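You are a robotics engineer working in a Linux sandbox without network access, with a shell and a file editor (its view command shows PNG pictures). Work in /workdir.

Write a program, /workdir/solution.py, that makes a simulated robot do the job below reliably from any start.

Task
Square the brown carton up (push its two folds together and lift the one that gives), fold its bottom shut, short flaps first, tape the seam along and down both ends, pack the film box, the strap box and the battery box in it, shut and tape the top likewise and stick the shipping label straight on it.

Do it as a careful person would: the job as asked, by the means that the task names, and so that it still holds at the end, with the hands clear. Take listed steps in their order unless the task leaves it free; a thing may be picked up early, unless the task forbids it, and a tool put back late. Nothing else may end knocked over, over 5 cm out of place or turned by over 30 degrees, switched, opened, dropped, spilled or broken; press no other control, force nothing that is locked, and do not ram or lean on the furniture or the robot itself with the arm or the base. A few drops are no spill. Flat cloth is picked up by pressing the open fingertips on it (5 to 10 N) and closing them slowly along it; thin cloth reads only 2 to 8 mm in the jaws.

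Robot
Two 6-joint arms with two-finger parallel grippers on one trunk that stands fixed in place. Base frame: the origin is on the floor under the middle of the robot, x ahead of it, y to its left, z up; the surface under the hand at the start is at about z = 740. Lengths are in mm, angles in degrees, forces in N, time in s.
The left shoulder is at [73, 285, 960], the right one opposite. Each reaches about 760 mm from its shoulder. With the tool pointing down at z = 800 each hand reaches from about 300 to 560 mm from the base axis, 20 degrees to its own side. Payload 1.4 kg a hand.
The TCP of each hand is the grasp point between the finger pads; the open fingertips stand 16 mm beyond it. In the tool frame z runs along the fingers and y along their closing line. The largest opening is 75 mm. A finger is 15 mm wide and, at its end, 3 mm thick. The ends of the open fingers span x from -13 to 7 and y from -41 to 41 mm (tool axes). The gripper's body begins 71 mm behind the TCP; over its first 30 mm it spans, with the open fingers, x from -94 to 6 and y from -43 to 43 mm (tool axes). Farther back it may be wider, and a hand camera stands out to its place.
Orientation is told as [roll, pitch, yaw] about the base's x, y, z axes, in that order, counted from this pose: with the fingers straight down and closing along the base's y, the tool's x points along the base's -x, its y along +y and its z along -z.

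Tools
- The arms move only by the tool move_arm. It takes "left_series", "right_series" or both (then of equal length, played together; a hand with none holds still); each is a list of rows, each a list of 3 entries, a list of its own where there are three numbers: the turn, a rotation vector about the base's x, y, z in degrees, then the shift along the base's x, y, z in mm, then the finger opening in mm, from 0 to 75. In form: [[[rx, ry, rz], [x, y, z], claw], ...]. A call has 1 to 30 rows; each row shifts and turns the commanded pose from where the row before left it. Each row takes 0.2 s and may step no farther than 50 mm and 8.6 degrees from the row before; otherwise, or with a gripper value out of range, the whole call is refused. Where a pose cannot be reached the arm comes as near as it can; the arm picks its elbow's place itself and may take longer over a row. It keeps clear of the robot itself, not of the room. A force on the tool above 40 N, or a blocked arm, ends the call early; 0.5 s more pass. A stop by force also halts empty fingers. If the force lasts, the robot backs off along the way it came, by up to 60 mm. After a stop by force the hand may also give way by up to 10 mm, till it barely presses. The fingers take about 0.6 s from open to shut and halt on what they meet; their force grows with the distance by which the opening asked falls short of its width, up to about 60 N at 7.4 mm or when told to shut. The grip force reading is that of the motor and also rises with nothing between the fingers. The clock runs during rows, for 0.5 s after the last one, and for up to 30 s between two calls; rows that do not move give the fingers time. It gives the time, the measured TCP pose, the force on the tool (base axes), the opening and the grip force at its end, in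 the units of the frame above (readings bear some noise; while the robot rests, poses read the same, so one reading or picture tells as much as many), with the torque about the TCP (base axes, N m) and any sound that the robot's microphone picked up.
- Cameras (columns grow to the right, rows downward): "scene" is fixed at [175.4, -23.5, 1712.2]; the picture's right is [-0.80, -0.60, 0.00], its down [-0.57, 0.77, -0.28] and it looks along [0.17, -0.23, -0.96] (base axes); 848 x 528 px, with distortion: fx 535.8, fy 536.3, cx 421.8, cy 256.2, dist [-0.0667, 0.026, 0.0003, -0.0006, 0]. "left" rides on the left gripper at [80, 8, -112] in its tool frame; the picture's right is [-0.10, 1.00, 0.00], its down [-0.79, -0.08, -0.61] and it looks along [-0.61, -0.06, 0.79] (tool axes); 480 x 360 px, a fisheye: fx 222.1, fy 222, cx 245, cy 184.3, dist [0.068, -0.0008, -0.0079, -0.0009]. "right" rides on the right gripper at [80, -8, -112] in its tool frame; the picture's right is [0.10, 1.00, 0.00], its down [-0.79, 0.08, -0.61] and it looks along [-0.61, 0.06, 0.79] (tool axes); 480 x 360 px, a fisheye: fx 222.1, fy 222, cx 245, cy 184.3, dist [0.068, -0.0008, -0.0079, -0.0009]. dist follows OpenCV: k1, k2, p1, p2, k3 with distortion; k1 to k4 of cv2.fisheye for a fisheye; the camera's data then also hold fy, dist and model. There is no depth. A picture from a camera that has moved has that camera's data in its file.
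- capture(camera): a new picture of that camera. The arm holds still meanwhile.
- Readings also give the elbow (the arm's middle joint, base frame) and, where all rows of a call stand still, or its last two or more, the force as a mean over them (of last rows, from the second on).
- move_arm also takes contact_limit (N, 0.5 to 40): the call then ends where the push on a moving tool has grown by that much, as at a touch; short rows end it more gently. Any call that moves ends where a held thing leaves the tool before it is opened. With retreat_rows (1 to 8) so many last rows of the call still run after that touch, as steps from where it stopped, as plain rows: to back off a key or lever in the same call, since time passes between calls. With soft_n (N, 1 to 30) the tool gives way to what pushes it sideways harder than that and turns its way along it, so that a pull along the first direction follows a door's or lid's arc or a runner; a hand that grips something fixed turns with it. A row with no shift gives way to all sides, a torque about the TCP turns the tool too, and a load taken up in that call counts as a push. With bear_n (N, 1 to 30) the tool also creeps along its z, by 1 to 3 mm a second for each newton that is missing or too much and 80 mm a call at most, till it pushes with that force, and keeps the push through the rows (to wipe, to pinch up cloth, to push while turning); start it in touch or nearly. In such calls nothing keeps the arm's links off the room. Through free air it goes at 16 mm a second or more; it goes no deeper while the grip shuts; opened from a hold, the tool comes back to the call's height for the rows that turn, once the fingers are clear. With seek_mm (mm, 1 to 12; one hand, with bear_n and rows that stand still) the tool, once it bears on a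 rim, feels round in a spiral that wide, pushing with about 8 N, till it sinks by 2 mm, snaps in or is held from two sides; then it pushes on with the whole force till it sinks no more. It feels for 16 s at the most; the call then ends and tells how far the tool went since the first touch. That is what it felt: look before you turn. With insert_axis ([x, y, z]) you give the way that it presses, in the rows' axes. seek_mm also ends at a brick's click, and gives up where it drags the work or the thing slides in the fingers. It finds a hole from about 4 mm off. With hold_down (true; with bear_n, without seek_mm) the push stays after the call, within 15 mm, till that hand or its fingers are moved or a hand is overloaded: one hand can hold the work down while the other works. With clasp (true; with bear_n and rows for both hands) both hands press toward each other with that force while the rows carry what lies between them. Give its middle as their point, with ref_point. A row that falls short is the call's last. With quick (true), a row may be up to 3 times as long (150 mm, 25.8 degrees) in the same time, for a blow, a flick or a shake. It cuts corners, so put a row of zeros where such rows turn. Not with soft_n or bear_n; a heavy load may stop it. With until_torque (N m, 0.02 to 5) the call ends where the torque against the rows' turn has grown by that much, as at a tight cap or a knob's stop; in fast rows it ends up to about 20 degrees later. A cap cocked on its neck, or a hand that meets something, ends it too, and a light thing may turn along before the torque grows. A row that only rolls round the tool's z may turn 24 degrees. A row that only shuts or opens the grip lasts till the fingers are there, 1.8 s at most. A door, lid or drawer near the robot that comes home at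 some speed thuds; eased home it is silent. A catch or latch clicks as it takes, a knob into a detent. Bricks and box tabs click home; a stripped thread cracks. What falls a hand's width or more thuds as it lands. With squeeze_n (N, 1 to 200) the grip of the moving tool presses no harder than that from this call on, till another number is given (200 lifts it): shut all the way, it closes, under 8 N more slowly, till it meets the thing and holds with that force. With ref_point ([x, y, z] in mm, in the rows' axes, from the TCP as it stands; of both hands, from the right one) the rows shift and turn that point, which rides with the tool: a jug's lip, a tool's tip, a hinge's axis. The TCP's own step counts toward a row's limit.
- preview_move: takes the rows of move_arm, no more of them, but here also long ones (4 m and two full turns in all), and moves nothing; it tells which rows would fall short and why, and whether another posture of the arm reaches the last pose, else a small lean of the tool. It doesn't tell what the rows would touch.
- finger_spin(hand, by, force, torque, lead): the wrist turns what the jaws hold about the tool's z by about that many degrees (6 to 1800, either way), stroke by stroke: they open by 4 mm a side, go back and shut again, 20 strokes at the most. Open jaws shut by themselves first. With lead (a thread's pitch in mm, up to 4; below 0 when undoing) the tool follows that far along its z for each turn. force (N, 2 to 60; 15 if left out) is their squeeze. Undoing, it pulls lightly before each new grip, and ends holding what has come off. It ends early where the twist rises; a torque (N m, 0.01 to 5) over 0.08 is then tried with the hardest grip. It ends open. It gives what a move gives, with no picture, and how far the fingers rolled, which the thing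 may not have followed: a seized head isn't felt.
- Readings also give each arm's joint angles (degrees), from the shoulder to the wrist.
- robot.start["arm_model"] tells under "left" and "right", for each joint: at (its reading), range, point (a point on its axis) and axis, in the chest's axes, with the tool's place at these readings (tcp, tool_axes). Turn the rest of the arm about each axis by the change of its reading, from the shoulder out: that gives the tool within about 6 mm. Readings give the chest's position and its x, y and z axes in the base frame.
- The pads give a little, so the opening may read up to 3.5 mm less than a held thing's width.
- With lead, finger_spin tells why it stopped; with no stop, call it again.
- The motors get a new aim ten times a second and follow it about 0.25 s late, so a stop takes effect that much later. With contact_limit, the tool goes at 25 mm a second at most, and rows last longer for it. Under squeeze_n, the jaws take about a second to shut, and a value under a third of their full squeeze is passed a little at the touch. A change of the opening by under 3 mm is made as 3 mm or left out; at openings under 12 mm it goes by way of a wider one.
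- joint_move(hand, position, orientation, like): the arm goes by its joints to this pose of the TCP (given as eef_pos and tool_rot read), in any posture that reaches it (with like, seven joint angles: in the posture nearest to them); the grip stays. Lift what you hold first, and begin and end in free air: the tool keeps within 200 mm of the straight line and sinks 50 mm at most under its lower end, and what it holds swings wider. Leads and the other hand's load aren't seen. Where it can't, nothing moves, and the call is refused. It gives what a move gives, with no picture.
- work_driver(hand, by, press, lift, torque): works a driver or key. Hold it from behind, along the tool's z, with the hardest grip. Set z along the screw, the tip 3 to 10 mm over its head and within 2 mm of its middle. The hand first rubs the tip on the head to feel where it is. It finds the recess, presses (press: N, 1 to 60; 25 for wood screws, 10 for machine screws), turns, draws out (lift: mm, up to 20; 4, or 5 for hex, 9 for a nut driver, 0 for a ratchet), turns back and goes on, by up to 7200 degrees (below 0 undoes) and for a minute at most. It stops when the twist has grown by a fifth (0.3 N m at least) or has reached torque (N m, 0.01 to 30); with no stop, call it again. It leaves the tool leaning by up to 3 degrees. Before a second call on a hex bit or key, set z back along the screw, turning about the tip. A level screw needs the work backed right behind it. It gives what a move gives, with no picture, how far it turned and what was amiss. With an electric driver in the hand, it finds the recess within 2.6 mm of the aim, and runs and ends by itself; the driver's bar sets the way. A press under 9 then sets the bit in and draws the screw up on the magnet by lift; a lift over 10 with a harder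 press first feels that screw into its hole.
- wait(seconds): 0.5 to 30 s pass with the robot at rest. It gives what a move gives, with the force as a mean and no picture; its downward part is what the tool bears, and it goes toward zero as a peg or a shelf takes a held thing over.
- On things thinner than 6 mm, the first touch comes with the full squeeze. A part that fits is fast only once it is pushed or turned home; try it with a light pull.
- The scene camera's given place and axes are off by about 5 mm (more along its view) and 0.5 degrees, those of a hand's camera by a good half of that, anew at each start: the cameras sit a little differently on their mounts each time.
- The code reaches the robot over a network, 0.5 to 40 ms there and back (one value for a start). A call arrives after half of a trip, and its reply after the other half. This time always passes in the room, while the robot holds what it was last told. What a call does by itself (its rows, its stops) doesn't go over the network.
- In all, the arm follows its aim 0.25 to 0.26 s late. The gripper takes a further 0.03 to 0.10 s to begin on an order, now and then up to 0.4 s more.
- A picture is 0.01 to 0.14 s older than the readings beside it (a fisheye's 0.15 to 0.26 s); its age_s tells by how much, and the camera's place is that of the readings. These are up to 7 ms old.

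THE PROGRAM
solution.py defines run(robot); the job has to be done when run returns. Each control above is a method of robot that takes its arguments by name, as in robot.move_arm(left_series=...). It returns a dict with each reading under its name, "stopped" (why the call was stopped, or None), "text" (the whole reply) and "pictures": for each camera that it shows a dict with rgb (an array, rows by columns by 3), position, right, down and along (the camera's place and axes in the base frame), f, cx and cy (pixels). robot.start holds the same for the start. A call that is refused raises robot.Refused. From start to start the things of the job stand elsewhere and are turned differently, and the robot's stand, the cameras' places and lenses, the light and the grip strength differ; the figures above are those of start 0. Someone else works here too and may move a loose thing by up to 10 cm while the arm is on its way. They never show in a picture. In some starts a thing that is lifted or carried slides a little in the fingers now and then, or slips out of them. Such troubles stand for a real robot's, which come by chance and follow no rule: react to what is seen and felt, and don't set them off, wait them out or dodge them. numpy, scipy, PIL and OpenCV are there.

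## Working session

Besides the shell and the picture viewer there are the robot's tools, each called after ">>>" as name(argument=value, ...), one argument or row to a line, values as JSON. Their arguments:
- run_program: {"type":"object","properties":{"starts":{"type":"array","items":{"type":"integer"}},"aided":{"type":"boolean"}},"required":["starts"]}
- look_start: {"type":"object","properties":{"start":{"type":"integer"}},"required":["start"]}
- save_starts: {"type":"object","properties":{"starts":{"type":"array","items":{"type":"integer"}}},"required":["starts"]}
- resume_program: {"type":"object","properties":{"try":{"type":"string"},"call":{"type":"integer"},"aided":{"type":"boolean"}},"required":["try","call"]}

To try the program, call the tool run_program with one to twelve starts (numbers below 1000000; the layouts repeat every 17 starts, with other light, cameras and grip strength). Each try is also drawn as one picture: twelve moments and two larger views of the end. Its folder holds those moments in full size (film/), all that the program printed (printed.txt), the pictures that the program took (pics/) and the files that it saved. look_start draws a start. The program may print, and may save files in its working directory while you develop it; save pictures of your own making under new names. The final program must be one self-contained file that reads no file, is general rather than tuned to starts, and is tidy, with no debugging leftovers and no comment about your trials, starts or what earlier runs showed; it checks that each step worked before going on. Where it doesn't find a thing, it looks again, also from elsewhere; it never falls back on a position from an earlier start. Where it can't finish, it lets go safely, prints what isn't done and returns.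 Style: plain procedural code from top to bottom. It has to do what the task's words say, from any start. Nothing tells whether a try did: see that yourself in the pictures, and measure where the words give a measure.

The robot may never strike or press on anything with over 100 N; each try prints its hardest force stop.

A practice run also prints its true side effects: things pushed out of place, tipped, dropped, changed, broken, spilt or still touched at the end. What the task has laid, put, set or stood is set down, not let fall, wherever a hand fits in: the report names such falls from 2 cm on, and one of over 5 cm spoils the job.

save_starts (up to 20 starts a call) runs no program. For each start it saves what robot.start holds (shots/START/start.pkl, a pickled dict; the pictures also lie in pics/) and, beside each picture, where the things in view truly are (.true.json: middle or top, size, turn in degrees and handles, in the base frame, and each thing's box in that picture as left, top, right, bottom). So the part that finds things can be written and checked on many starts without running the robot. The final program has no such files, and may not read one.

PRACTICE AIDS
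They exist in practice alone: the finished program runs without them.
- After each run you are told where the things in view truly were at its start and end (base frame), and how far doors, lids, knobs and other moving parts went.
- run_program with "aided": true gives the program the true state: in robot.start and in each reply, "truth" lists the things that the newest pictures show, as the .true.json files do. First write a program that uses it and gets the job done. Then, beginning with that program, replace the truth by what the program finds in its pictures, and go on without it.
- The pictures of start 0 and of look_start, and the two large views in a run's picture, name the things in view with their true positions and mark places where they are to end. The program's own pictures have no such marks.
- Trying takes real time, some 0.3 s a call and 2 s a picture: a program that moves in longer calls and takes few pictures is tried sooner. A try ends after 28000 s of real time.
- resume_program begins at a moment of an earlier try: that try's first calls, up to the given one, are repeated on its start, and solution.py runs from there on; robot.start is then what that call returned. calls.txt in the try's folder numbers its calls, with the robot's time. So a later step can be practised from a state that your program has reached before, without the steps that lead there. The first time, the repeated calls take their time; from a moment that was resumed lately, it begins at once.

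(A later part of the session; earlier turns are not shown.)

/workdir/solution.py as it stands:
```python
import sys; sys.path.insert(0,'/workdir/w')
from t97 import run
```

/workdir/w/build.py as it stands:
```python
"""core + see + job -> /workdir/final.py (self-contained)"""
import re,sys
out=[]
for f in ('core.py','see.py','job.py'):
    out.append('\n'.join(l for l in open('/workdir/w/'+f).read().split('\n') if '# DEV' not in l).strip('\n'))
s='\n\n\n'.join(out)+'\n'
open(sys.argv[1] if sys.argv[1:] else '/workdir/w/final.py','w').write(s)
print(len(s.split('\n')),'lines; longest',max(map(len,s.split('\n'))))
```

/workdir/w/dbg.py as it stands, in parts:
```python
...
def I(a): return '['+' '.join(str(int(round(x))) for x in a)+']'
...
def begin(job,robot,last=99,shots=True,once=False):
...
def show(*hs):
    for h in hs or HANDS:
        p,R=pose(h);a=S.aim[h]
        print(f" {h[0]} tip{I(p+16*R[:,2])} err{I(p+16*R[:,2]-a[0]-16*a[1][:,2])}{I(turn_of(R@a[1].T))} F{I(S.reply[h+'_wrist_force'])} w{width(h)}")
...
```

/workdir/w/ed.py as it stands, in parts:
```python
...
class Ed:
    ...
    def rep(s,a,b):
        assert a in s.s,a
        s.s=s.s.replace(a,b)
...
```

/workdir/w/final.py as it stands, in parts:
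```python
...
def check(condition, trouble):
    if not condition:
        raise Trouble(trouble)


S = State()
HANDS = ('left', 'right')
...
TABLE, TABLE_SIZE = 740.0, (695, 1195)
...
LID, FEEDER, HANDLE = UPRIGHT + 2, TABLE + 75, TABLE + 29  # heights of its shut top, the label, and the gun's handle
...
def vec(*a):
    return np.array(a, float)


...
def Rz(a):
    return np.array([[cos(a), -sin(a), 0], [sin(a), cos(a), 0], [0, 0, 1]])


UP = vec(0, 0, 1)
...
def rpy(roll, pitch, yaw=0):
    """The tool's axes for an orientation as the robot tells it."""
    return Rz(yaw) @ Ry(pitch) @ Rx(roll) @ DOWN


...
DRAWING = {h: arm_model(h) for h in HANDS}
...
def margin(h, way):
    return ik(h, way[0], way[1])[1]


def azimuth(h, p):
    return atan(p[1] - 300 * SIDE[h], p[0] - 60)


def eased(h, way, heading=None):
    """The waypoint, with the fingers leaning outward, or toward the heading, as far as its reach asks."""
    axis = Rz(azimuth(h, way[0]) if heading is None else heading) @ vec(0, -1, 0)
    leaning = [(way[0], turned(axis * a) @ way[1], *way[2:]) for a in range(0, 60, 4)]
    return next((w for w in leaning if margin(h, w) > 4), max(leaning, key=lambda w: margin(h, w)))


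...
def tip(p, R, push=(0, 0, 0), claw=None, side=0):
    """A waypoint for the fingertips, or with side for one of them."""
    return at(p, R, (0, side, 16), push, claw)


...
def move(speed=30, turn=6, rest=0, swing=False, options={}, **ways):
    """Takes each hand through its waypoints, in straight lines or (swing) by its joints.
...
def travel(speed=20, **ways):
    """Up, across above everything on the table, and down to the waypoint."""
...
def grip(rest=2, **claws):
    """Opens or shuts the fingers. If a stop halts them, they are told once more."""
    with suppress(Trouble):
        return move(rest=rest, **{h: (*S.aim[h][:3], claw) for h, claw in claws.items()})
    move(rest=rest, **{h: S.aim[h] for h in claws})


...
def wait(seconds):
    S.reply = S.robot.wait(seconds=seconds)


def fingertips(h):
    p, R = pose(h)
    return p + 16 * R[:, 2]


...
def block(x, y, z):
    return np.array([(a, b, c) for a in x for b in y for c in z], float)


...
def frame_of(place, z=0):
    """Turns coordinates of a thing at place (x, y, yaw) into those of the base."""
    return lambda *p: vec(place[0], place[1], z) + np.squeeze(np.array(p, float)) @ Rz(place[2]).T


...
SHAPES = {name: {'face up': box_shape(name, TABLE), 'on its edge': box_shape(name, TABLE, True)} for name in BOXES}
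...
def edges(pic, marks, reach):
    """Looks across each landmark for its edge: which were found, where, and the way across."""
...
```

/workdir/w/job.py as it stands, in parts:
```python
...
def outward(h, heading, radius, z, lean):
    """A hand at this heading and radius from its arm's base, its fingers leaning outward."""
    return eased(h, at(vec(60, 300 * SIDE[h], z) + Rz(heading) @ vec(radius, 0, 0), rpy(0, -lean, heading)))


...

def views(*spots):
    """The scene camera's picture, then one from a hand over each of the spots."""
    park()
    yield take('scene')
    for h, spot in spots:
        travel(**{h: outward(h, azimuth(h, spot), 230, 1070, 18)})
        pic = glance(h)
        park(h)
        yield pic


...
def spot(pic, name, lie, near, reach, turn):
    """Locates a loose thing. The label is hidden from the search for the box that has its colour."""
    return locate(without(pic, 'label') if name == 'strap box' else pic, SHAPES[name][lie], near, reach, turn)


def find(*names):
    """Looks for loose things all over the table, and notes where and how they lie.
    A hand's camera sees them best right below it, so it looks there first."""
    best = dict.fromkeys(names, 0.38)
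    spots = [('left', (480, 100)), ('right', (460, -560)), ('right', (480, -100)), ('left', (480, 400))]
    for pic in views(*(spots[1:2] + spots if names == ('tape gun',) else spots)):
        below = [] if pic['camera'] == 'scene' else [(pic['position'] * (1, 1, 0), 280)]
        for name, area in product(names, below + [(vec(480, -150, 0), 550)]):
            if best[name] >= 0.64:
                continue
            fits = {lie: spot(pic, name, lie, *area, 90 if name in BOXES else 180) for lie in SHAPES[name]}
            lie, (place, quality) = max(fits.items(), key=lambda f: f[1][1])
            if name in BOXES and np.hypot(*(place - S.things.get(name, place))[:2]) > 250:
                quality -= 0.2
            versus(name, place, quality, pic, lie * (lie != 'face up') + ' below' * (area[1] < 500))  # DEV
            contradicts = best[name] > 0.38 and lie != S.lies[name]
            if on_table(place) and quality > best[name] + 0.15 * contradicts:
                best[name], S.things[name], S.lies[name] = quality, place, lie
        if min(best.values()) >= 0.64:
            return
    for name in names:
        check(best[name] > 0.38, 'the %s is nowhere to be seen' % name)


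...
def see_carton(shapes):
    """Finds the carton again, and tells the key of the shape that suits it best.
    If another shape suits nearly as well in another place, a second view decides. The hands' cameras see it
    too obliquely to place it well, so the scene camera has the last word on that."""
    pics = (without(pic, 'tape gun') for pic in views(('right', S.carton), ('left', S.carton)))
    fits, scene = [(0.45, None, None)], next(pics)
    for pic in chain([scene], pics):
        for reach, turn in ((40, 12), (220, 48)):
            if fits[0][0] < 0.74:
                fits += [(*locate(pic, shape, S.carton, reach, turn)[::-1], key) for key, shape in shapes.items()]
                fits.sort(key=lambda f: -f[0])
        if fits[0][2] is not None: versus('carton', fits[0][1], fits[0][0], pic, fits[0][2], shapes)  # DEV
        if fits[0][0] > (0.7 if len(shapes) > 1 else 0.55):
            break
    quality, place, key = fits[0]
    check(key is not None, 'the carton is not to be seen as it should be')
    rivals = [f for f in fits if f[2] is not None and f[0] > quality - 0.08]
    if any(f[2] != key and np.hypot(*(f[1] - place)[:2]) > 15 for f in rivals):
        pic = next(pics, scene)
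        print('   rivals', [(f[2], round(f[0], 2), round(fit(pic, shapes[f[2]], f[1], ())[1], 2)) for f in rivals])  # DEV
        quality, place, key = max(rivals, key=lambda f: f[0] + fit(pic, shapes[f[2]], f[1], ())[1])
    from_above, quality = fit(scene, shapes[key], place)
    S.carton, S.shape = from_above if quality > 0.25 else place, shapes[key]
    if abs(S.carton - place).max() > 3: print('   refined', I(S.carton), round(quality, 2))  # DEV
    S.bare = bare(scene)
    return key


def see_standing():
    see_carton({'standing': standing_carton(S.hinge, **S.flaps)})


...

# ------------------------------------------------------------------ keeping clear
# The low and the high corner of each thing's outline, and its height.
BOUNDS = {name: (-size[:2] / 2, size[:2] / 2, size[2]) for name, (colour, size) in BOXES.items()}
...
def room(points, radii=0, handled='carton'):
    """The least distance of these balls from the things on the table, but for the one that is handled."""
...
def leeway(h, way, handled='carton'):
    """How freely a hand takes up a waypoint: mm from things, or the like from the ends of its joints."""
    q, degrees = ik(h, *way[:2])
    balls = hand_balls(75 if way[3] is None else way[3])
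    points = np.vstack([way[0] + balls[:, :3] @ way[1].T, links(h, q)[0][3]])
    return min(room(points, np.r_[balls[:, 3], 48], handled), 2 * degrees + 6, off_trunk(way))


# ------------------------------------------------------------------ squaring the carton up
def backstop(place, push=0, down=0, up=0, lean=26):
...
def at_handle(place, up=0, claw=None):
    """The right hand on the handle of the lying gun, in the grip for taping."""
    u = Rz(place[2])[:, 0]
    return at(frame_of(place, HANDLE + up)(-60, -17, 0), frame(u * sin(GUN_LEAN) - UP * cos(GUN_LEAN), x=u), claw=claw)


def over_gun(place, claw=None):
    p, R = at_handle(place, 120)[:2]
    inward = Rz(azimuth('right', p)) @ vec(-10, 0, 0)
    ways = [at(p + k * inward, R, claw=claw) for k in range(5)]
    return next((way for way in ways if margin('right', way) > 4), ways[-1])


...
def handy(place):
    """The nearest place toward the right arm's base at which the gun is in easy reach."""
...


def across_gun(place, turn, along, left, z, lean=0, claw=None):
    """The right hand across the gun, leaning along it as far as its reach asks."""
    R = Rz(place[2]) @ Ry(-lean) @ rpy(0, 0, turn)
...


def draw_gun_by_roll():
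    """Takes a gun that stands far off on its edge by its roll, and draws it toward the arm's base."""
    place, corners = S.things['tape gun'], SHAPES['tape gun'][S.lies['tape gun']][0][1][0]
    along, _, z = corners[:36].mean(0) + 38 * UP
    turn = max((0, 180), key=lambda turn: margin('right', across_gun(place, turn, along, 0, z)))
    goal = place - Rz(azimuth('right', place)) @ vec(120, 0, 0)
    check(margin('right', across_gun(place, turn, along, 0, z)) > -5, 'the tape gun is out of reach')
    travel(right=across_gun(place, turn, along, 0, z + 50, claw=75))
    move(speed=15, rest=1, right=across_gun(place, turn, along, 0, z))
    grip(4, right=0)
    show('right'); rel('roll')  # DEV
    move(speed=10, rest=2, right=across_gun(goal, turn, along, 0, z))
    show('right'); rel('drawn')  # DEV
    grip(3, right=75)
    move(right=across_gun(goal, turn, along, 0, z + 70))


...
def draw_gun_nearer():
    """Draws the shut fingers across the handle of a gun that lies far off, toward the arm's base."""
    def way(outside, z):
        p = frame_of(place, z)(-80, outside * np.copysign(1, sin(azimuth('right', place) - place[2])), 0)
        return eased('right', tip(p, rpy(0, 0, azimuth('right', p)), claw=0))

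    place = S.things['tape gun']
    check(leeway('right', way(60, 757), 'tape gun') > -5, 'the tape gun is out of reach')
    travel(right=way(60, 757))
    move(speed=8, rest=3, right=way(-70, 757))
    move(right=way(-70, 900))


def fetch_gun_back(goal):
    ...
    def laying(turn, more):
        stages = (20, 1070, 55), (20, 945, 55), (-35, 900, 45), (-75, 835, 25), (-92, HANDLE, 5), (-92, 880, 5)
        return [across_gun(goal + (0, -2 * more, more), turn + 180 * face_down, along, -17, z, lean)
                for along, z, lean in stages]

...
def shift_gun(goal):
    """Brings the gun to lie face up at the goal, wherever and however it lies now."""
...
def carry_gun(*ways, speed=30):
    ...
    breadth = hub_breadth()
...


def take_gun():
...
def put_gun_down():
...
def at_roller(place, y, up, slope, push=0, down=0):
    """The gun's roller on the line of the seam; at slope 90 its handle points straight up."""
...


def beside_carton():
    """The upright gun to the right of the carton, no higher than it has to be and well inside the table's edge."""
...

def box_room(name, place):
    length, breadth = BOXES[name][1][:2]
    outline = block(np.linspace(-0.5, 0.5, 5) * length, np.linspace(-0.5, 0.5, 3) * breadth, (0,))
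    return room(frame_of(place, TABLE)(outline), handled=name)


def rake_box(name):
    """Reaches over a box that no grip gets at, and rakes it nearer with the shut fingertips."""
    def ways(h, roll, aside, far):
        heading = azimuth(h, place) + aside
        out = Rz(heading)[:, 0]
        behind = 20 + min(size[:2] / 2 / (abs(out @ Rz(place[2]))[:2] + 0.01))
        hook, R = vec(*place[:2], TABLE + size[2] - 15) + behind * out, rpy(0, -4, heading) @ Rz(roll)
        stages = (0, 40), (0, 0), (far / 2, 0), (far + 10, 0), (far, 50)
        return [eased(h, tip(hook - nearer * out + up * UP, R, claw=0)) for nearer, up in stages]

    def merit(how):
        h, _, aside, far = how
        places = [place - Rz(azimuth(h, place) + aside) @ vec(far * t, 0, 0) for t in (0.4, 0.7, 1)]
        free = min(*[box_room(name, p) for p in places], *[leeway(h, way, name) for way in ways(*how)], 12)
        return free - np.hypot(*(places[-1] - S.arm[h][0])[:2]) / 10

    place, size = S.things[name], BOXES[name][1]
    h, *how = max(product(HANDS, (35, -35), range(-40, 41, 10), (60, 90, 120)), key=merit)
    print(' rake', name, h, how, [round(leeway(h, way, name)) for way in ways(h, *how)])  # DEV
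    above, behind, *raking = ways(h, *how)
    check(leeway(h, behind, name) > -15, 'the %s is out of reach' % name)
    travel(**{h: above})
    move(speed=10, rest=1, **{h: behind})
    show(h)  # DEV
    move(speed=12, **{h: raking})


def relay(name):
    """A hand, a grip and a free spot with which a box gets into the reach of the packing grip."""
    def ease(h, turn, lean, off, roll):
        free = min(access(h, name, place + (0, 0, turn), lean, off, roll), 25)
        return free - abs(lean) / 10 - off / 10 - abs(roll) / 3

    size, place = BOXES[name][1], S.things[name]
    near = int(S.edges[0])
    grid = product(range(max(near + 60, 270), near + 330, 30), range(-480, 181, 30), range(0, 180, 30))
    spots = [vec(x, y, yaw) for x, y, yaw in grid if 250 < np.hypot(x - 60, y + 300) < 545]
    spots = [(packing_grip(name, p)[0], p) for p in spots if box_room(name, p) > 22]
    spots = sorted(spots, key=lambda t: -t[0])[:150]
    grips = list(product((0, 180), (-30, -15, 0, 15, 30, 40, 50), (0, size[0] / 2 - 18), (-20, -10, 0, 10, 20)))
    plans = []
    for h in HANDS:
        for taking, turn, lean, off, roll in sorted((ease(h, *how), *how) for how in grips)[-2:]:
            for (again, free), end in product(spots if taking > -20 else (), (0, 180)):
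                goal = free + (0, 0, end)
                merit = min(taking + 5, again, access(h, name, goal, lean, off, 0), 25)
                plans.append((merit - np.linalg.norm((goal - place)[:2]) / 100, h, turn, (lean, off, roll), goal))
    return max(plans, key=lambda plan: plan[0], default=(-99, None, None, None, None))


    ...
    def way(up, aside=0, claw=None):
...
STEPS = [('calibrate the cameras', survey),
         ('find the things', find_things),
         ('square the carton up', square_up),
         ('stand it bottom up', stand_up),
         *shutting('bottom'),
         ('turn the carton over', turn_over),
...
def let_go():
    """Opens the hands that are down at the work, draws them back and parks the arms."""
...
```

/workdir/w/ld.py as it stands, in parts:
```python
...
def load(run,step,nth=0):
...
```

```bash
cd /workdir/runs; for s in 441 450 474; do echo == $s; grep -A16 "DROP 0" 132_start$s/log.txt | cut -c1-110; done; echo == 436;  grep -A6 "DROP 3" 132_start436/log.txt | cut -c1-110; echo == 440; grep -A14 "DROP 1" 132_start440/log.txt | cut -c1-130;  grep -A12 "DROP 2" 132_start440/log.txt | cut -c1-130
```

```text
== 441
DROP 0
  see tape gun scene [488 -739 71] q0.52 on its roll 
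  see tape gun right [342 -168 99] q0.00 on its roll below 
  see tape gun right [804 68 30] q0.25 face down 
  see tape gun left [385 457 48] q0.23 face down below 
  see tape gun left [508 -746 41] q0.52  
  see tape gun right [377 -172 112] q0.01 on its roll below 
  see tape gun right [710 -666 29] q0.27 face down 
  see tape gun right [158 12 -171] q0.17 face down below 
  see tape gun right [812 56 18] q0.25 face down 
  see tape gun left [258 496 81] q0.25 face down below 
  see tape gun left [568 197 95] q0.16 face down 
tip gun (0, -15, -45) 11
 r tip[486 -812 786] err[10 -4 16][-3 -2 2] F[-3 3 4] w0.0
  edge w 0.0 gf 42.6 [477 -804 796] ('[519 -766 769]', 59.0, 0) F [-3 3 4] []
 r tip[437 -784 763] err[-3 5 -12][1 0 0] F[5 -7 -4] w0.0
  tipped w 0.0 gf 42.8 [427 -776 773] ('[518 -766 769]', 58.0, 0) F [5 -7 -4] []
== 450
DROP 0
  see tape gun scene [357 -748 172] q0.39 on its nose 
  see tape gun right [275 -772 -66] q0.25 face down below 
  see tape gun right [308 -722 142] q0.28 on its roll 
  see tape gun left [376 417 39] q0.25 face down below 
  see tape gun left [302 -714 -82] q0.25  
  see tape gun right [258 -764 -59] q0.25 face down below 
  see tape gun right [310 -722 -218] q0.28 on its roll 
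  see tape gun right [367 -209 87] q0.01 on its roller below 
  see tape gun right [828 10 20] q0.25 face down 
  see tape gun left [296 435 81] q0.25 face down below 
  see tape gun left [784 -486 -51] q0.25 face down 
tip gun (180, -15, 45) 9
 r tip[388 -761 873] err[0 3 -3][0 0 1] F[1 0 2] w0.0
  edge w 0.0 gf 36.5 [385 -750 884] ('[360 -809 767]', 124.0, 174) F [1 0 2] []
 r tip[438 -644 836] err[-3 1 -7][0 0 0] F[3 -3 0] w0.0
  tipped w 0.0 gf 36.6 [436 -632 846] ('[360 -809 767]', 124.0, 174) F [3 -3 0] []
== 474
DROP 0
  see tape gun scene [620 -621 -157] q0.44  
  see tape gun right [301 -311 -155] q0.25 face down below 
  see tape gun right [576 -675 62] q0.54  
  see tape gun left [458 337 -162] q0.00 face down below 
  see tape gun left [733 304 -141] q0.03 face down 
  see tape gun right [302 -299 -152] q0.25 face down below 
  see tape gun right [575 -673 61] q0.54  
  see tape gun right [529 -636 12] q0.24 on its nose below 
  see tape gun right [554 -659 21] q0.50  
  see tape gun left [431 347 -174] q0.00  below 
  see tape gun left [788 297 168] q0.00  
fetch gun False 0 0 -189
Trying the tape gun is out of reach
  see tape gun scene [620 -621 -157] q0.43  
  see tape gun right [302 -301 -152] q0.25 face down below 
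  see tape gun right [577 -675 63] q0.54  
== 436
DROP 3
  see tape gun scene [590 -660 103] q0.74  
fetch gun False 0 0 -42
Trying the tape gun is out of reach
  see tape gun scene [590 -660 103] q0.74  
fetch gun False 0 0 -43
Trying the tape gun is out of reach
== 440
DROP 1
  see tape gun scene [492 -316 -92] q0.25 on its roll 
  see tape gun right [490 -435 98] q0.50 on its roll below true [491 -441 789] 94.0
  see tape gun right [491 -434 97] q0.50 on its roll true [491 -441 789] 94.0
  see tape gun left [492 306 -162] q0.02 face down below 
  see tape gun left [752 222 -168] q0.09 face down 
  see tape gun right [489 -434 99] q0.50 on its roll below true [491 -441 789] 94.0
  see tape gun right [490 -434 97] q0.50 on its roll true [491 -441 789] 94.0
  see tape gun right [486 -440 98] q0.53 on its roll below true [491 -441 789] 94.0
  see tape gun right [500 -420 96] q0.38 on its roller true [491 -441 789] 94.0
  see tape gun left [469 314 -162] q0.02 face down below 
  see tape gun left [728 236 -164] q0.10 face down 
tip gun (180, 0, -10) 13
 r tip[497 -502 765] err[0 2 0][0 -1 -1] F[-1 0 5] w33.9
  edge w 33.9 gf 57.1 [494 -502 780] ('[477 -440 792]', 101.0, 100) F [-1 0 5] []
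DROP 2
  see tape gun scene [417 42 92] q0.73 on its roll 
tip gun (0, -15, -25) -28
 r tip[417 81 813] err[2 -2 -3][-1 0 -1] F[-3 -4 3] w53.9
  roll w 53.9 gf 57.6 [417 77 829] ('[413 35 792]', 92.0, 90) F [-3 -4 3] []
 r tip[335 1 810] err[6 4 -5][1 -1 0] F[6 6 -2] w53.9
  drawn w 53.9 gf 57.2 [335 1 826] ('[332 -45 798]', 92.0, 91) F [6 6 -2] []
  see tape gun scene [908 88 32] q0.22 face down 
  see tape gun right [313 -299 172] q0.25 face down below 
  see tape gun right [916 66 27] q0.25 face down 
  see tape gun left [460 329 -160] q0.01 face down below 
  see tape gun left [756 229 -166] q0.08 face down 
  see tape gun right [314 -265 -153] q0.25 face down below 
```

```bash
cd /workdir/w; sed -n 60,245p see.py; cat ld.py
```

```text
           'floor': ((0.33, 0.55), (-0.2, 0.1), (-1.3, 0.6)),
           'brown': ((0.44, 0.8), (-0.58, -0.2), (-1.6, 0.6)),
           'deep brown': ((0.55, 0.85), (-0.85, -0.35), (-3, -0.6)),
           'green': ((-1.2, 0.2), (-0.7, -0.13), (-1.6, 0.6)),
           'blue': ((-1.2, 0.22), (0.17, 1.2), (-1.8, 0.6)),
           'cream': ((0.27, 0.5), (-0.19, 0.02), (-0.6, 1.2)),
           'white': ((0.22, 0.48), (-0.1, 0.12), (0.1, 1.2)),
           'grey': ((0.22, 0.5), (-0.18, 0.12), (-0.9, 0.7)),
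           'dark': ((0.1, 0.48), (-0.1, 0.25), (-3, -0.12)),
           'orange': ((0.66, 1.1), (-1.6, -0.58), (-1.8, 0.6)),
           'red': ((1.12, 3), (-0.5, 0.2), (-2.5, 0.3))}
BLENDS = {'card': ('brown', 'deep brown'), 'tape': ('orange', 'deep brown'),
          'taped card': ('brown', 'deep brown', 'orange'), 'paper': ('white', 'cream')}


def coloured(tones, colour):
    ranges = [np.array(COLOURS[name]).T for name in BLENDS.get(colour, (colour,))]
    return np.any([((tones > low) & (tones < high)).all(-1) for low, high in ranges], axis=0).astype(np.float32)


# ------------------------------------------------------------------ finding things
def block(x, y, z):
    return np.array([(a, b, c) for a in x for b in y for c in z], float)


def drum(x, y, radius, z):
    return np.array([(x + radius * cos(a), y + radius * sin(a), c) for a in range(0, 360, 20) for c in z])


def frame_of(place, z=0):
    """Turns coordinates of a thing at place (x, y, yaw) into those of the base."""
    return lambda *p: vec(place[0], place[1], z) + np.squeeze(np.array(p, float)) @ Rz(place[2]).T


def plan_view(pic, centre, half, step):
    """The picture as it lies on the level plane through centre, with x down the rows."""
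    grid = np.arange(-(half // step), half // step + 1) * step
    P = centre + np.dstack([*np.meshgrid(grid, grid, indexing='ij'), np.zeros((len(grid),) * 2)])
    return dict(tones=sample(pic['tones'], project(pic, P)), points=P, eye=pic['position'], step=step)


def paint(view, shape, place):
    """Which of a shape's layers each pixel of the view would show, 0 for none."""
    eye, corner = view['eye'], view['points'][0, 0]
    image = np.zeros(view['tones'].shape[:2], np.uint8)
    for number, (colour, solids) in enumerate(shape, 1):
        for solid in solids:
            rays = frame_of(place)(solid) - eye
            P = eye + rays * ((corner[2] - eye[2]) / np.minimum(rays[:, 2:], -5))
            outline = cv2.convexHull(((P - corner)[:, 1::-1] / view['step'] * 16).astype(np.int32))
            cv2.fillConvexPoly(image, outline, number, shift=4)
    return image


def evidence(view, shape):
    """For each layer of a shape, how far each pixel speaks for it or against it."""
    table = coloured(view['tones'], 'table')
    return [coloured(view['tones'], colour) - table for colour, solids in shape]


def extent(shape):
    """The height of a shape's middle, and its radius."""
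    P = np.vstack([solid for colour, solids in shape for solid in solids])
    return (P[:, 2].min() + P[:, 2].max()) / 2, np.hypot(P[:, 0], P[:, 1]).max()


def ring(image, gap, breadth):
    near, far = [cv2.dilate(image, np.ones((2 * n + 1,) * 2)) > 0 for n in (gap, gap + breadth)]
    return far & ~near


def on_table(P):
    """An edge that was hidden may lie farther out than it seemed, as far as the table's size allows."""
    low, high, xy = S.edges[::2], S.edges[1::2], P[..., :2]
    return ((np.minimum(low, high - TABLE_SIZE) < xy) & (xy < np.maximum(high, low + TABLE_SIZE))).all(-1)


def search(pic, shape, near, reach, turn):
    """The rough place, within reach and turn of near, that suits a shape standing free on the table."""
    z, radius = extent(shape)
    half = radius * 1.3 + 60
    view, small = [plan_view(pic, vec(*near[:2], z), h, 4) for h in (half + reach, half)]
    inside = evidence(view, shape)
    around = coloured(view['tones'], 'table') - coloured(view['tones'], shape[-1][0])
    best, rim = [], len(small['tones']) // 2
    middles = view['points'][rim:-rim, rim:-rim]
    for yaw in near[2] + np.arange(-turn, turn + 1, 6):
        image = paint(small, shape, (*near[:2], yaw))
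        pairs = [(w, image == number) for number, w in enumerate(inside, 1)] + [(0.7 * around, ring(image, 1, 3))]
        score = sum(cv2.matchTemplate(w, np.float32(mask / (mask.sum() + 1)), cv2.TM_CCORR) for w, mask in pairs)
        score[~on_table(middles)] -= 9
        best.append((score.max(), *middles[np.unravel_index(score.argmax(), score.shape)][:2], yaw))
    return np.array(max(best)[1:])


def fit(pic, shape, place, steps=(8, 4, 2, 1)):
    """The best place near the given one, and how well it suits: 1 if the shape has its colours all over,
    less where bare table shows within its outline, its colour goes on outside, or its last layer is missing."""
    z, radius = extent(shape)
    view = plan_view(pic, vec(*place[:2], z), radius * 1.5 + 70, 1 + radius // 120 * 0.5)
    weights = evidence(view, shape)

    def shown(p):
        image = paint(view, shape, p)
        return np.concatenate([w[image == number] for number, w in enumerate(weights, 1)])

    ways = [np.array(w) * (1, 1, 60 / radius) for w in np.vstack([np.eye(3), -np.eye(3)])]
    score = shown(place).sum()
    for step in steps:
        for _ in range(12):
            better, p = max(((shown(place + step * w).sum(), place + step * w) for w in ways), key=lambda t: t[0])
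            if better <= score:
                break
            score, place = better, p
    within, image = shown(place), paint(view, shape, place)
    spilt, last = np.sum(weights[-1][ring(image, 0, 20)] > 0), weights[-1][image == len(shape)]
    return place, min((within.sum() - spilt) / (len(within) + 1), last.sum() / (len(last) + 1) + 0.25)


def locate(pic, shape, near, reach=110, turn=30):
    return fit(pic, shape, search(pic, shape, near, reach, turn))


def lying_carton(angle, far=126):
    """The carton on its side, its side walls at that angle to the table."""
    low = [block((-126, far), (y,), (743,)) for y in (-113, 113)]
    high = [edge + vec(0, -154 * cos(angle), 5 + 150 * sin(angle)) for edge in low]
    return [('taped card', [np.vstack(wall) for wall in (low, high, (low[0], high[0]), (low[1], high[1]))])]


def standing_carton(hinge, far=0, near=0, short=0):
    """The carton on end, with its upper flaps folded in by so many degrees. Bottom up, it is open below."""
    long_wall, short_wall = HALF_WIDTH - vec(4, 0), HALF_LENGTH - vec(4, 0)
    solids = [block((-78, 78), (-113, 113), (TABLE, TABLE + 4))] if hinge == UPRIGHT else []
    for s, long in ((1, far), (-1, near)):
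        solids.append(block(s * long_wall, (-HALF_LENGTH, HALF_LENGTH), (TABLE, hinge)))
        solids.append(block((-HALF_WIDTH, HALF_WIDTH), s * short_wall, (TABLE, hinge)))
        solids.append(np.vstack([block(s * (long_wall - r * sin(long)), (-111, 111), (hinge + r * cos(long),))
                                 for r in (0, 75)]))
        solids.append(np.vstack([block((-74, 74), s * (short_wall - r * sin(short)), (hinge + r * cos(short),))
                                 for r in (0, 72)]))
    return [('taped card', solids)]


def box_shape(name, floor, on_edge=False):
    colour, (length, breadth, height) = BOXES[name]
    if on_edge:
        breadth, height = height, breadth
    return [(colour, [block(*np.outer((length, breadth), (-0.5, 0.5)), (floor, floor + height))])]


def gun_on_edge(side, pitch):
    """The tape gun standing on the edge where its roll (side 1) or its roller is, its head raised by pitch."""
    R = Ry(-pitch) @ Rx(-90 * side)
    head = np.vstack([drum(37, 8, 54, (-24, 24)), drum(138, -48, 15, (-24, 24))]) @ R.T
    handle = block((-150, -26), (-29, -5), (-15, 15)) @ R.T
    lift = (TABLE - head[:, 2].min()) * UP
    return [('tape', [head + lift]), ('red', [handle + lift])]


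BOXES = {'film box': ('green', vec(114, 56, 38)), 'strap box': ('cream', vec(100, 50, 40)),
         'battery box': ('blue', vec(76, 48, 30))}
SHAPES = {name: {'face up': box_shape(name, TABLE), 'on its edge': box_shape(name, TABLE, True)} for name in BOXES}
SHAPES['label'] = {'face up': [('dark', [block((-34, 85), (-60, 60), (TABLE, 813))]),
                               ('white', [block((-57, 57), (-38, 38), (FEEDER,))])]}
SHAPES['tape gun'] = {
    'face up': [('orange', [drum(37, 8, 54, (745, 793))]),
                ('red', [drum(37, 8, 35, (796,)), block((-150, -26), (-29, -5), (754, 784))])],
    'face down': [('orange', [drum(37, -8, 54, (741, 789))]), ('red', [drum(37, -8, 35, (789,))]),
                  ('grey', [np.array([(-47, -23, 787), (58, -23, 794), (138, 52, 799), (-47, 34, 787)])]),
                  ('red', [block((-150, -50), (5, 29), (746, 776))])],
    'on its roll': gun_on_edge(1, 21), 'on its nose': gun_on_edge(1, -49), 'on its roller': gun_on_edge(-1, 7)}
FLAT_CARTON = [('card', [block((-125, 125), (-258, 108), (745, 751))])]


# ------------------------------------------------------------------ calibration
# How large the errors may be: a camera's place and turn, then its arm's place, tilt and joints' zeros;
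# for the landmarks, the flat carton's place and the table's four edges.
SPREAD = {'scene': [6] * 3 + [0.5] * 3, 'landmarks': [50, 50, 10] + [20] * 4}
SPREAD['left'] = SPREAD['right'] = [2.5] * 3 + [0.3] * 3 + [9, 9, 5, 0.7, 0.7, 0.1] + [1, 1, 1, 2.5, 2, 4]


def landmarks(marks):
    """Points on the edges of the flat carton and of the table, and the edges' outward normals."""
    carton = [(x, s * (185 if abs(x) < 50 else 182), 750 - 2.5 * s, 0, s, 0)
              for x in (-110, -90, -70, -30, -10, 10, 30, 70, 90, 110) for s in (1, -1)]
import re,os,pickle,glob
from job import *
def load(run,step,nth=0):
    t=open('/workdir/runs/'+run+'/log.txt').read()
    call,tm=re.findall(r'== step %d call (\d+) t ([\d.]+)'%step,t)[nth]
    mt=os.path.getmtime('/workdir/runs/'+run+'/log.txt')
    for f in sorted(glob.glob('st3/'+tm+'_*'),key=lambda f:abs(os.path.getmtime(f)-mt)):
        n,c,st=pickle.load(open(f,'rb'))
        if n==step and c==int(call):
            S.__dict__.update(st);S.edges=st['edges'] if 'edges' in st else vec(S.edge,S.edge+695,-900,420);return True
    return False
```

```bash
cd /workdir/w; cp job.py job_v11a.py; grep -n "views(" job.py; python3 - <<'E'
from ed import Ed
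s=open('job.py').read()
a=s.index('def box_room(name, place):');b=s.index('def relay(name):')
s=s[:a]+s[b:]
new='''def room_at(name, place):
    """How far a thing would keep from the others if it lay at that place."""
    low, high, _ = BOUNDS[name]
    outline = block(np.linspace(low[0], high[0], 5), np.linspace(low[1], high[1], 3), (0,))
    return room(frame_of(place, TABLE)(outline), handled=name)


def rake(name):
    """Reaches over a box or the gun's roll, where no grip gets at it, and rakes it nearer with the shut fingertips."""
    def ways(h, roll, aside, far):
        heading = azimuth(h, middle) + aside
        out, R = Rz(heading)[:, 0], rpy(0, -4, heading) @ Rz(roll)
        behind = next(d for d in range(99) if cv2.pointPolygonTest(outline, (middle + d * out)[:2], False) < 0) + 20
        stages = (0, 40), (0, 0), (far / 2, 0), (far + 10, 0), (far, 50)
        return [eased(h, tip(middle + (behind - nearer) * out + up * UP, R, claw=0)) for nearer, up in stages]

    def merit(how):
        h, _, aside, far = how
        shift = Rz(azimuth(h, middle) + aside) @ vec(-far, 0, 0)
        free = [room_at(name, place + t * shift) for t in (0.4, 0.7, 1)] + [(middle + shift)[0] - S.edges[0] - 60]
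        reach = [leeway(h, way, name) for way in ways(*how)]
        return min(*free, *reach, 12) - np.hypot(*(middle + shift - S.arm[h][0])[:2]) / 10

    place = S.things[name]
    solid = frame_of(place)(SHAPES[name][S.lies[name]][0][1][0])
    middle, outline = vec(*solid.mean(0)[:2], solid[:, 2].max() - 15), cv2.convexHull(np.float32(solid[:, :2]))
    h, *how = max(product(HANDS, (35, -35), range(-40, 41, 10), (60, 90, 120)), key=merit)
    print(' rake', name, h, how, [round(leeway(h, way, name)) for way in ways(h, *how)])  # DEV
    above, behind, *raking = ways(h, *how)
    check(leeway(h, behind, name) > -15, 'the %s is out of reach' % name)
    travel(**{h: above})
    move(speed=10, rest=1, **{h: behind})
    show(h)  # DEV
    move(speed=12, **{h: raking})


'''
m='# ------------------------------------------------------------------ squaring the carton up'
s=s.replace(m,new+m)
open('job.py','w').write(s)
with Ed('job.py') as e:
    e.rep("box_room(name, p) > 22","room_at(name, p) > 22")
    e.rep("rake_box(name)","rake(name)")
    e.rep("# ------------------------------------------------------------------ keeping clear","# ------------------------------------------------------------------ keeping clear, and reaching far")
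    e.rep('''    check(leeway('right', way(60, 757), 'tape gun') > -5, 'the tape gun is out of reach')
''','''    if leeway('right', way(60, 757), 'tape gun') < -5:
        return rake('tape gun')
''')
    e.rep('''    goal = place - Rz(azimuth('right', place)) @ vec(120, 0, 0)
''','''    goal = place - Rz(azimuth('right', place)) @ vec(120, 0, 0)
    goal[0] = max(goal[0], S.edges[0] + 70)
''')
    e.rep('''        stages = (20, 1070, 55), (20, 945, 55), (-35, 900, 45), (-75, 835, 25), (-92, HANDLE, 5), (-92, 880, 5)
''','''        stages = ((20, 1070, 55), (65, 985, 55), (20, 945, 55), (-35, 900, 45),
                  (-75, 835, 25), (-92, HANDLE, 5), (-92, 880, 5))
''')
    e.rep('''def views(*spots):''','''def views(spots):''')
    e.rep('''        travel(**{h: outward(h, azimuth(h, spot), 230, 1070, 18)})
''','''        radius = np.clip(np.hypot(*(spot[:2] - S.arm[h][0][:2])) - 250, 230, 380)
        travel(**{h: outward(h, azimuth(h, spot), radius, 1070, 18)})
''')
    e.rep("views(('right', S.carton), ('left', S.carton))","views([('right', S.carton), ('left', S.carton)])")
    e.rep('''    best = dict.fromkeys(names, 0.38)
    spots = [('left', (480, 100)), ('right', (460, -560)), ('right', (480, -100)), ('left', (480, 400))]
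    for pic in views(*(spots[1:2] + spots if names == ('tape gun',) else spots)):
        below = [] if pic['camera'] == 'scene' else [(pic['position'] * (1, 1, 0), 280)]
        for name, area in product(names, below + [(vec(480, -150, 0), 550)]):
''','''    def spots():
        if only_gun:
            yield 'right', (460, -560)
            yield from (('right', S.things['tape gun']), ('right', (400, -800)))
        yield from (('left', (480, 100)), ('right', (460, -560)), ('right', (480, -100)), ('left', (480, 400)))

    best, only_gun = dict.fromkeys(names, 0.38), names == ('tape gun',)
    for pic in views(spots()):
        below = [] if pic['camera'] == 'scene' else [(pic['position'] * (1, 1, 0), 280)]
        for name, area in product(names, below + [(vec(480, -400 if only_gun else -150, 0), 550)]):
''')
E
sed -i 's/rake_box/rake/' t95.py; python3 t95.py; python3 build.py /workdir/w/final.py; python3 lint.py final.py | grep undefined
cat > t98.py <<'E'
from mc import *
S.arm=dict(DRAWING)
for r in (230,300,340,380):
    w=outward('right',-50,r,1070,18);print(r,round(margin('right',w)),round(np.degrees(np.arccos(-w[1][2,2]))),(w[0]+w[1]@vec(80,-8,-112)).round())
for goal in ((456,-468,10),(500,-660,10),(514,-666,10),(350,-666,10)):
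    for turn in (0,180,360):
        print(goal,turn,[round(margin('right',across_gun(vec(*goal),turn,a,-17,z,l))) for a,z,l in ((20, 1070, 55), (65, 985, 55), (20, 945, 55), (-35, 900, 45))])
E
python3 t98.py
```

```text
47:def views(*spots):
78:    for pic in views(*(spots[1:2] + spots if names == ('tape gun',) else spots)):
123:    pics = (without(pic, 'tape gun') for pic in views(('right', S.carton), ('left', S.carton)))
 rake strap box left [35, 0, 120] [26, 24, 23, 41, 39]
   lean 52 margin raised 9
    [ 557.  147. -109.] relay 24
 rake strap box left [35, -40, 120] [-13, -16, 1, 26, 36]
the strap box is out of reach
 rake film box left [-35, 40, 120] [15, 7, 19, 37, 16]
   lean 59 margin raised 7
    [574. -16. 125.] relay 23
 rake film box left [35, 0, 120] [27, 28, 15, 22, 20]
   lean 56 margin raised 11
    [550. 109.  96.] relay 24
 rake film box left [-35, 30, 120] [22, 20, 34, 36, 38]
   lean 60 margin raised 11
    [559.  10. -86.] relay 25
 rake film box right [35, 0, 120] [13, 12, 31, 17, 16]
   lean 60 margin raised 5
    [554. -60. 128.] relay 25
2004 lines; longest 120
230 8 18 [ 131. -397. 1152.]
300 9 18 [ 176. -450. 1152.]
340 8 18 [ 201. -481. 1152.]
380 5 18 [ 227. -511. 1152.]
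(456, -468, 10) 0 [51, 57, 54, 57]
(456, -468, 10) 180 [-29, -33, -29, -17]
(456, -468, 10) 360 [51, 57, 54, 57]
(500, -660, 10) 0 [14, 9, 17, 24]
(500, -660, 10) 180 [-14, -19, -14, -3]
(500, -660, 10) 360 [14, 9, 17, 24]
(514, -666, 10) 0 [6, 9, 7, 15]
(514, -666, 10) 180 [-15, -20, -15, -4]
(514, -666, 10) 360 [6, 9, 7, 15]
(350, -666, 10) 0 [9, 39, 36, 37]
(350, -666, 10) 180 [10, 1, 10, 21]
(350, -666, 10) 360 [9, 39, 36, 37]
```

```bash
cd /workdir/w; sed -i "s/check(leeway(h, behind, name) > -15/check(leeway(h, behind, name) > -20/" job.py; cat > t97.py <<'E'
import job,dbg
from job import *
def tidy():
    for k in range(2):
        try: shift_gun(handy(S.gun_home));return True
        except Trouble as t: print('Trying',t);let_go()
def test():
    see_standing();tidy();keep=S.hinge
    for k in range(3):
        try:
            take_gun()
            carry_gun(at_handle(S.things['tape gun'], 60), over_gun(S.things['tape gun']), speed=15)
            S.hinge=(UPRIGHT,BOTTOM_UP,BOTTOM_UP)[k]
            carry_gun(beside_carton())
            if k==2: move(speed=15,right=at_roller(S.carton,-160,-40,108))
            S.load['right']=None;grip(5,right=26);wait(2);grip(right=60)
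        except Trouble as t:
            print('Trying',t)
            with suppress(Trouble): put_gun_down()
            let_go()
        S.hinge=keep;print('DROP',k,I(S.carton))
        if not tidy(): return print('LOST')
def run(robot):
    job.STEPS[4:]=[('test',test)];dbg.begin(job,robot,99,True,False)
E
printf "import sys; sys.path.insert(0,'/workdir/w')\nfrom t97 import run\n" > /workdir/solution.py
```

```text
(no output)
```

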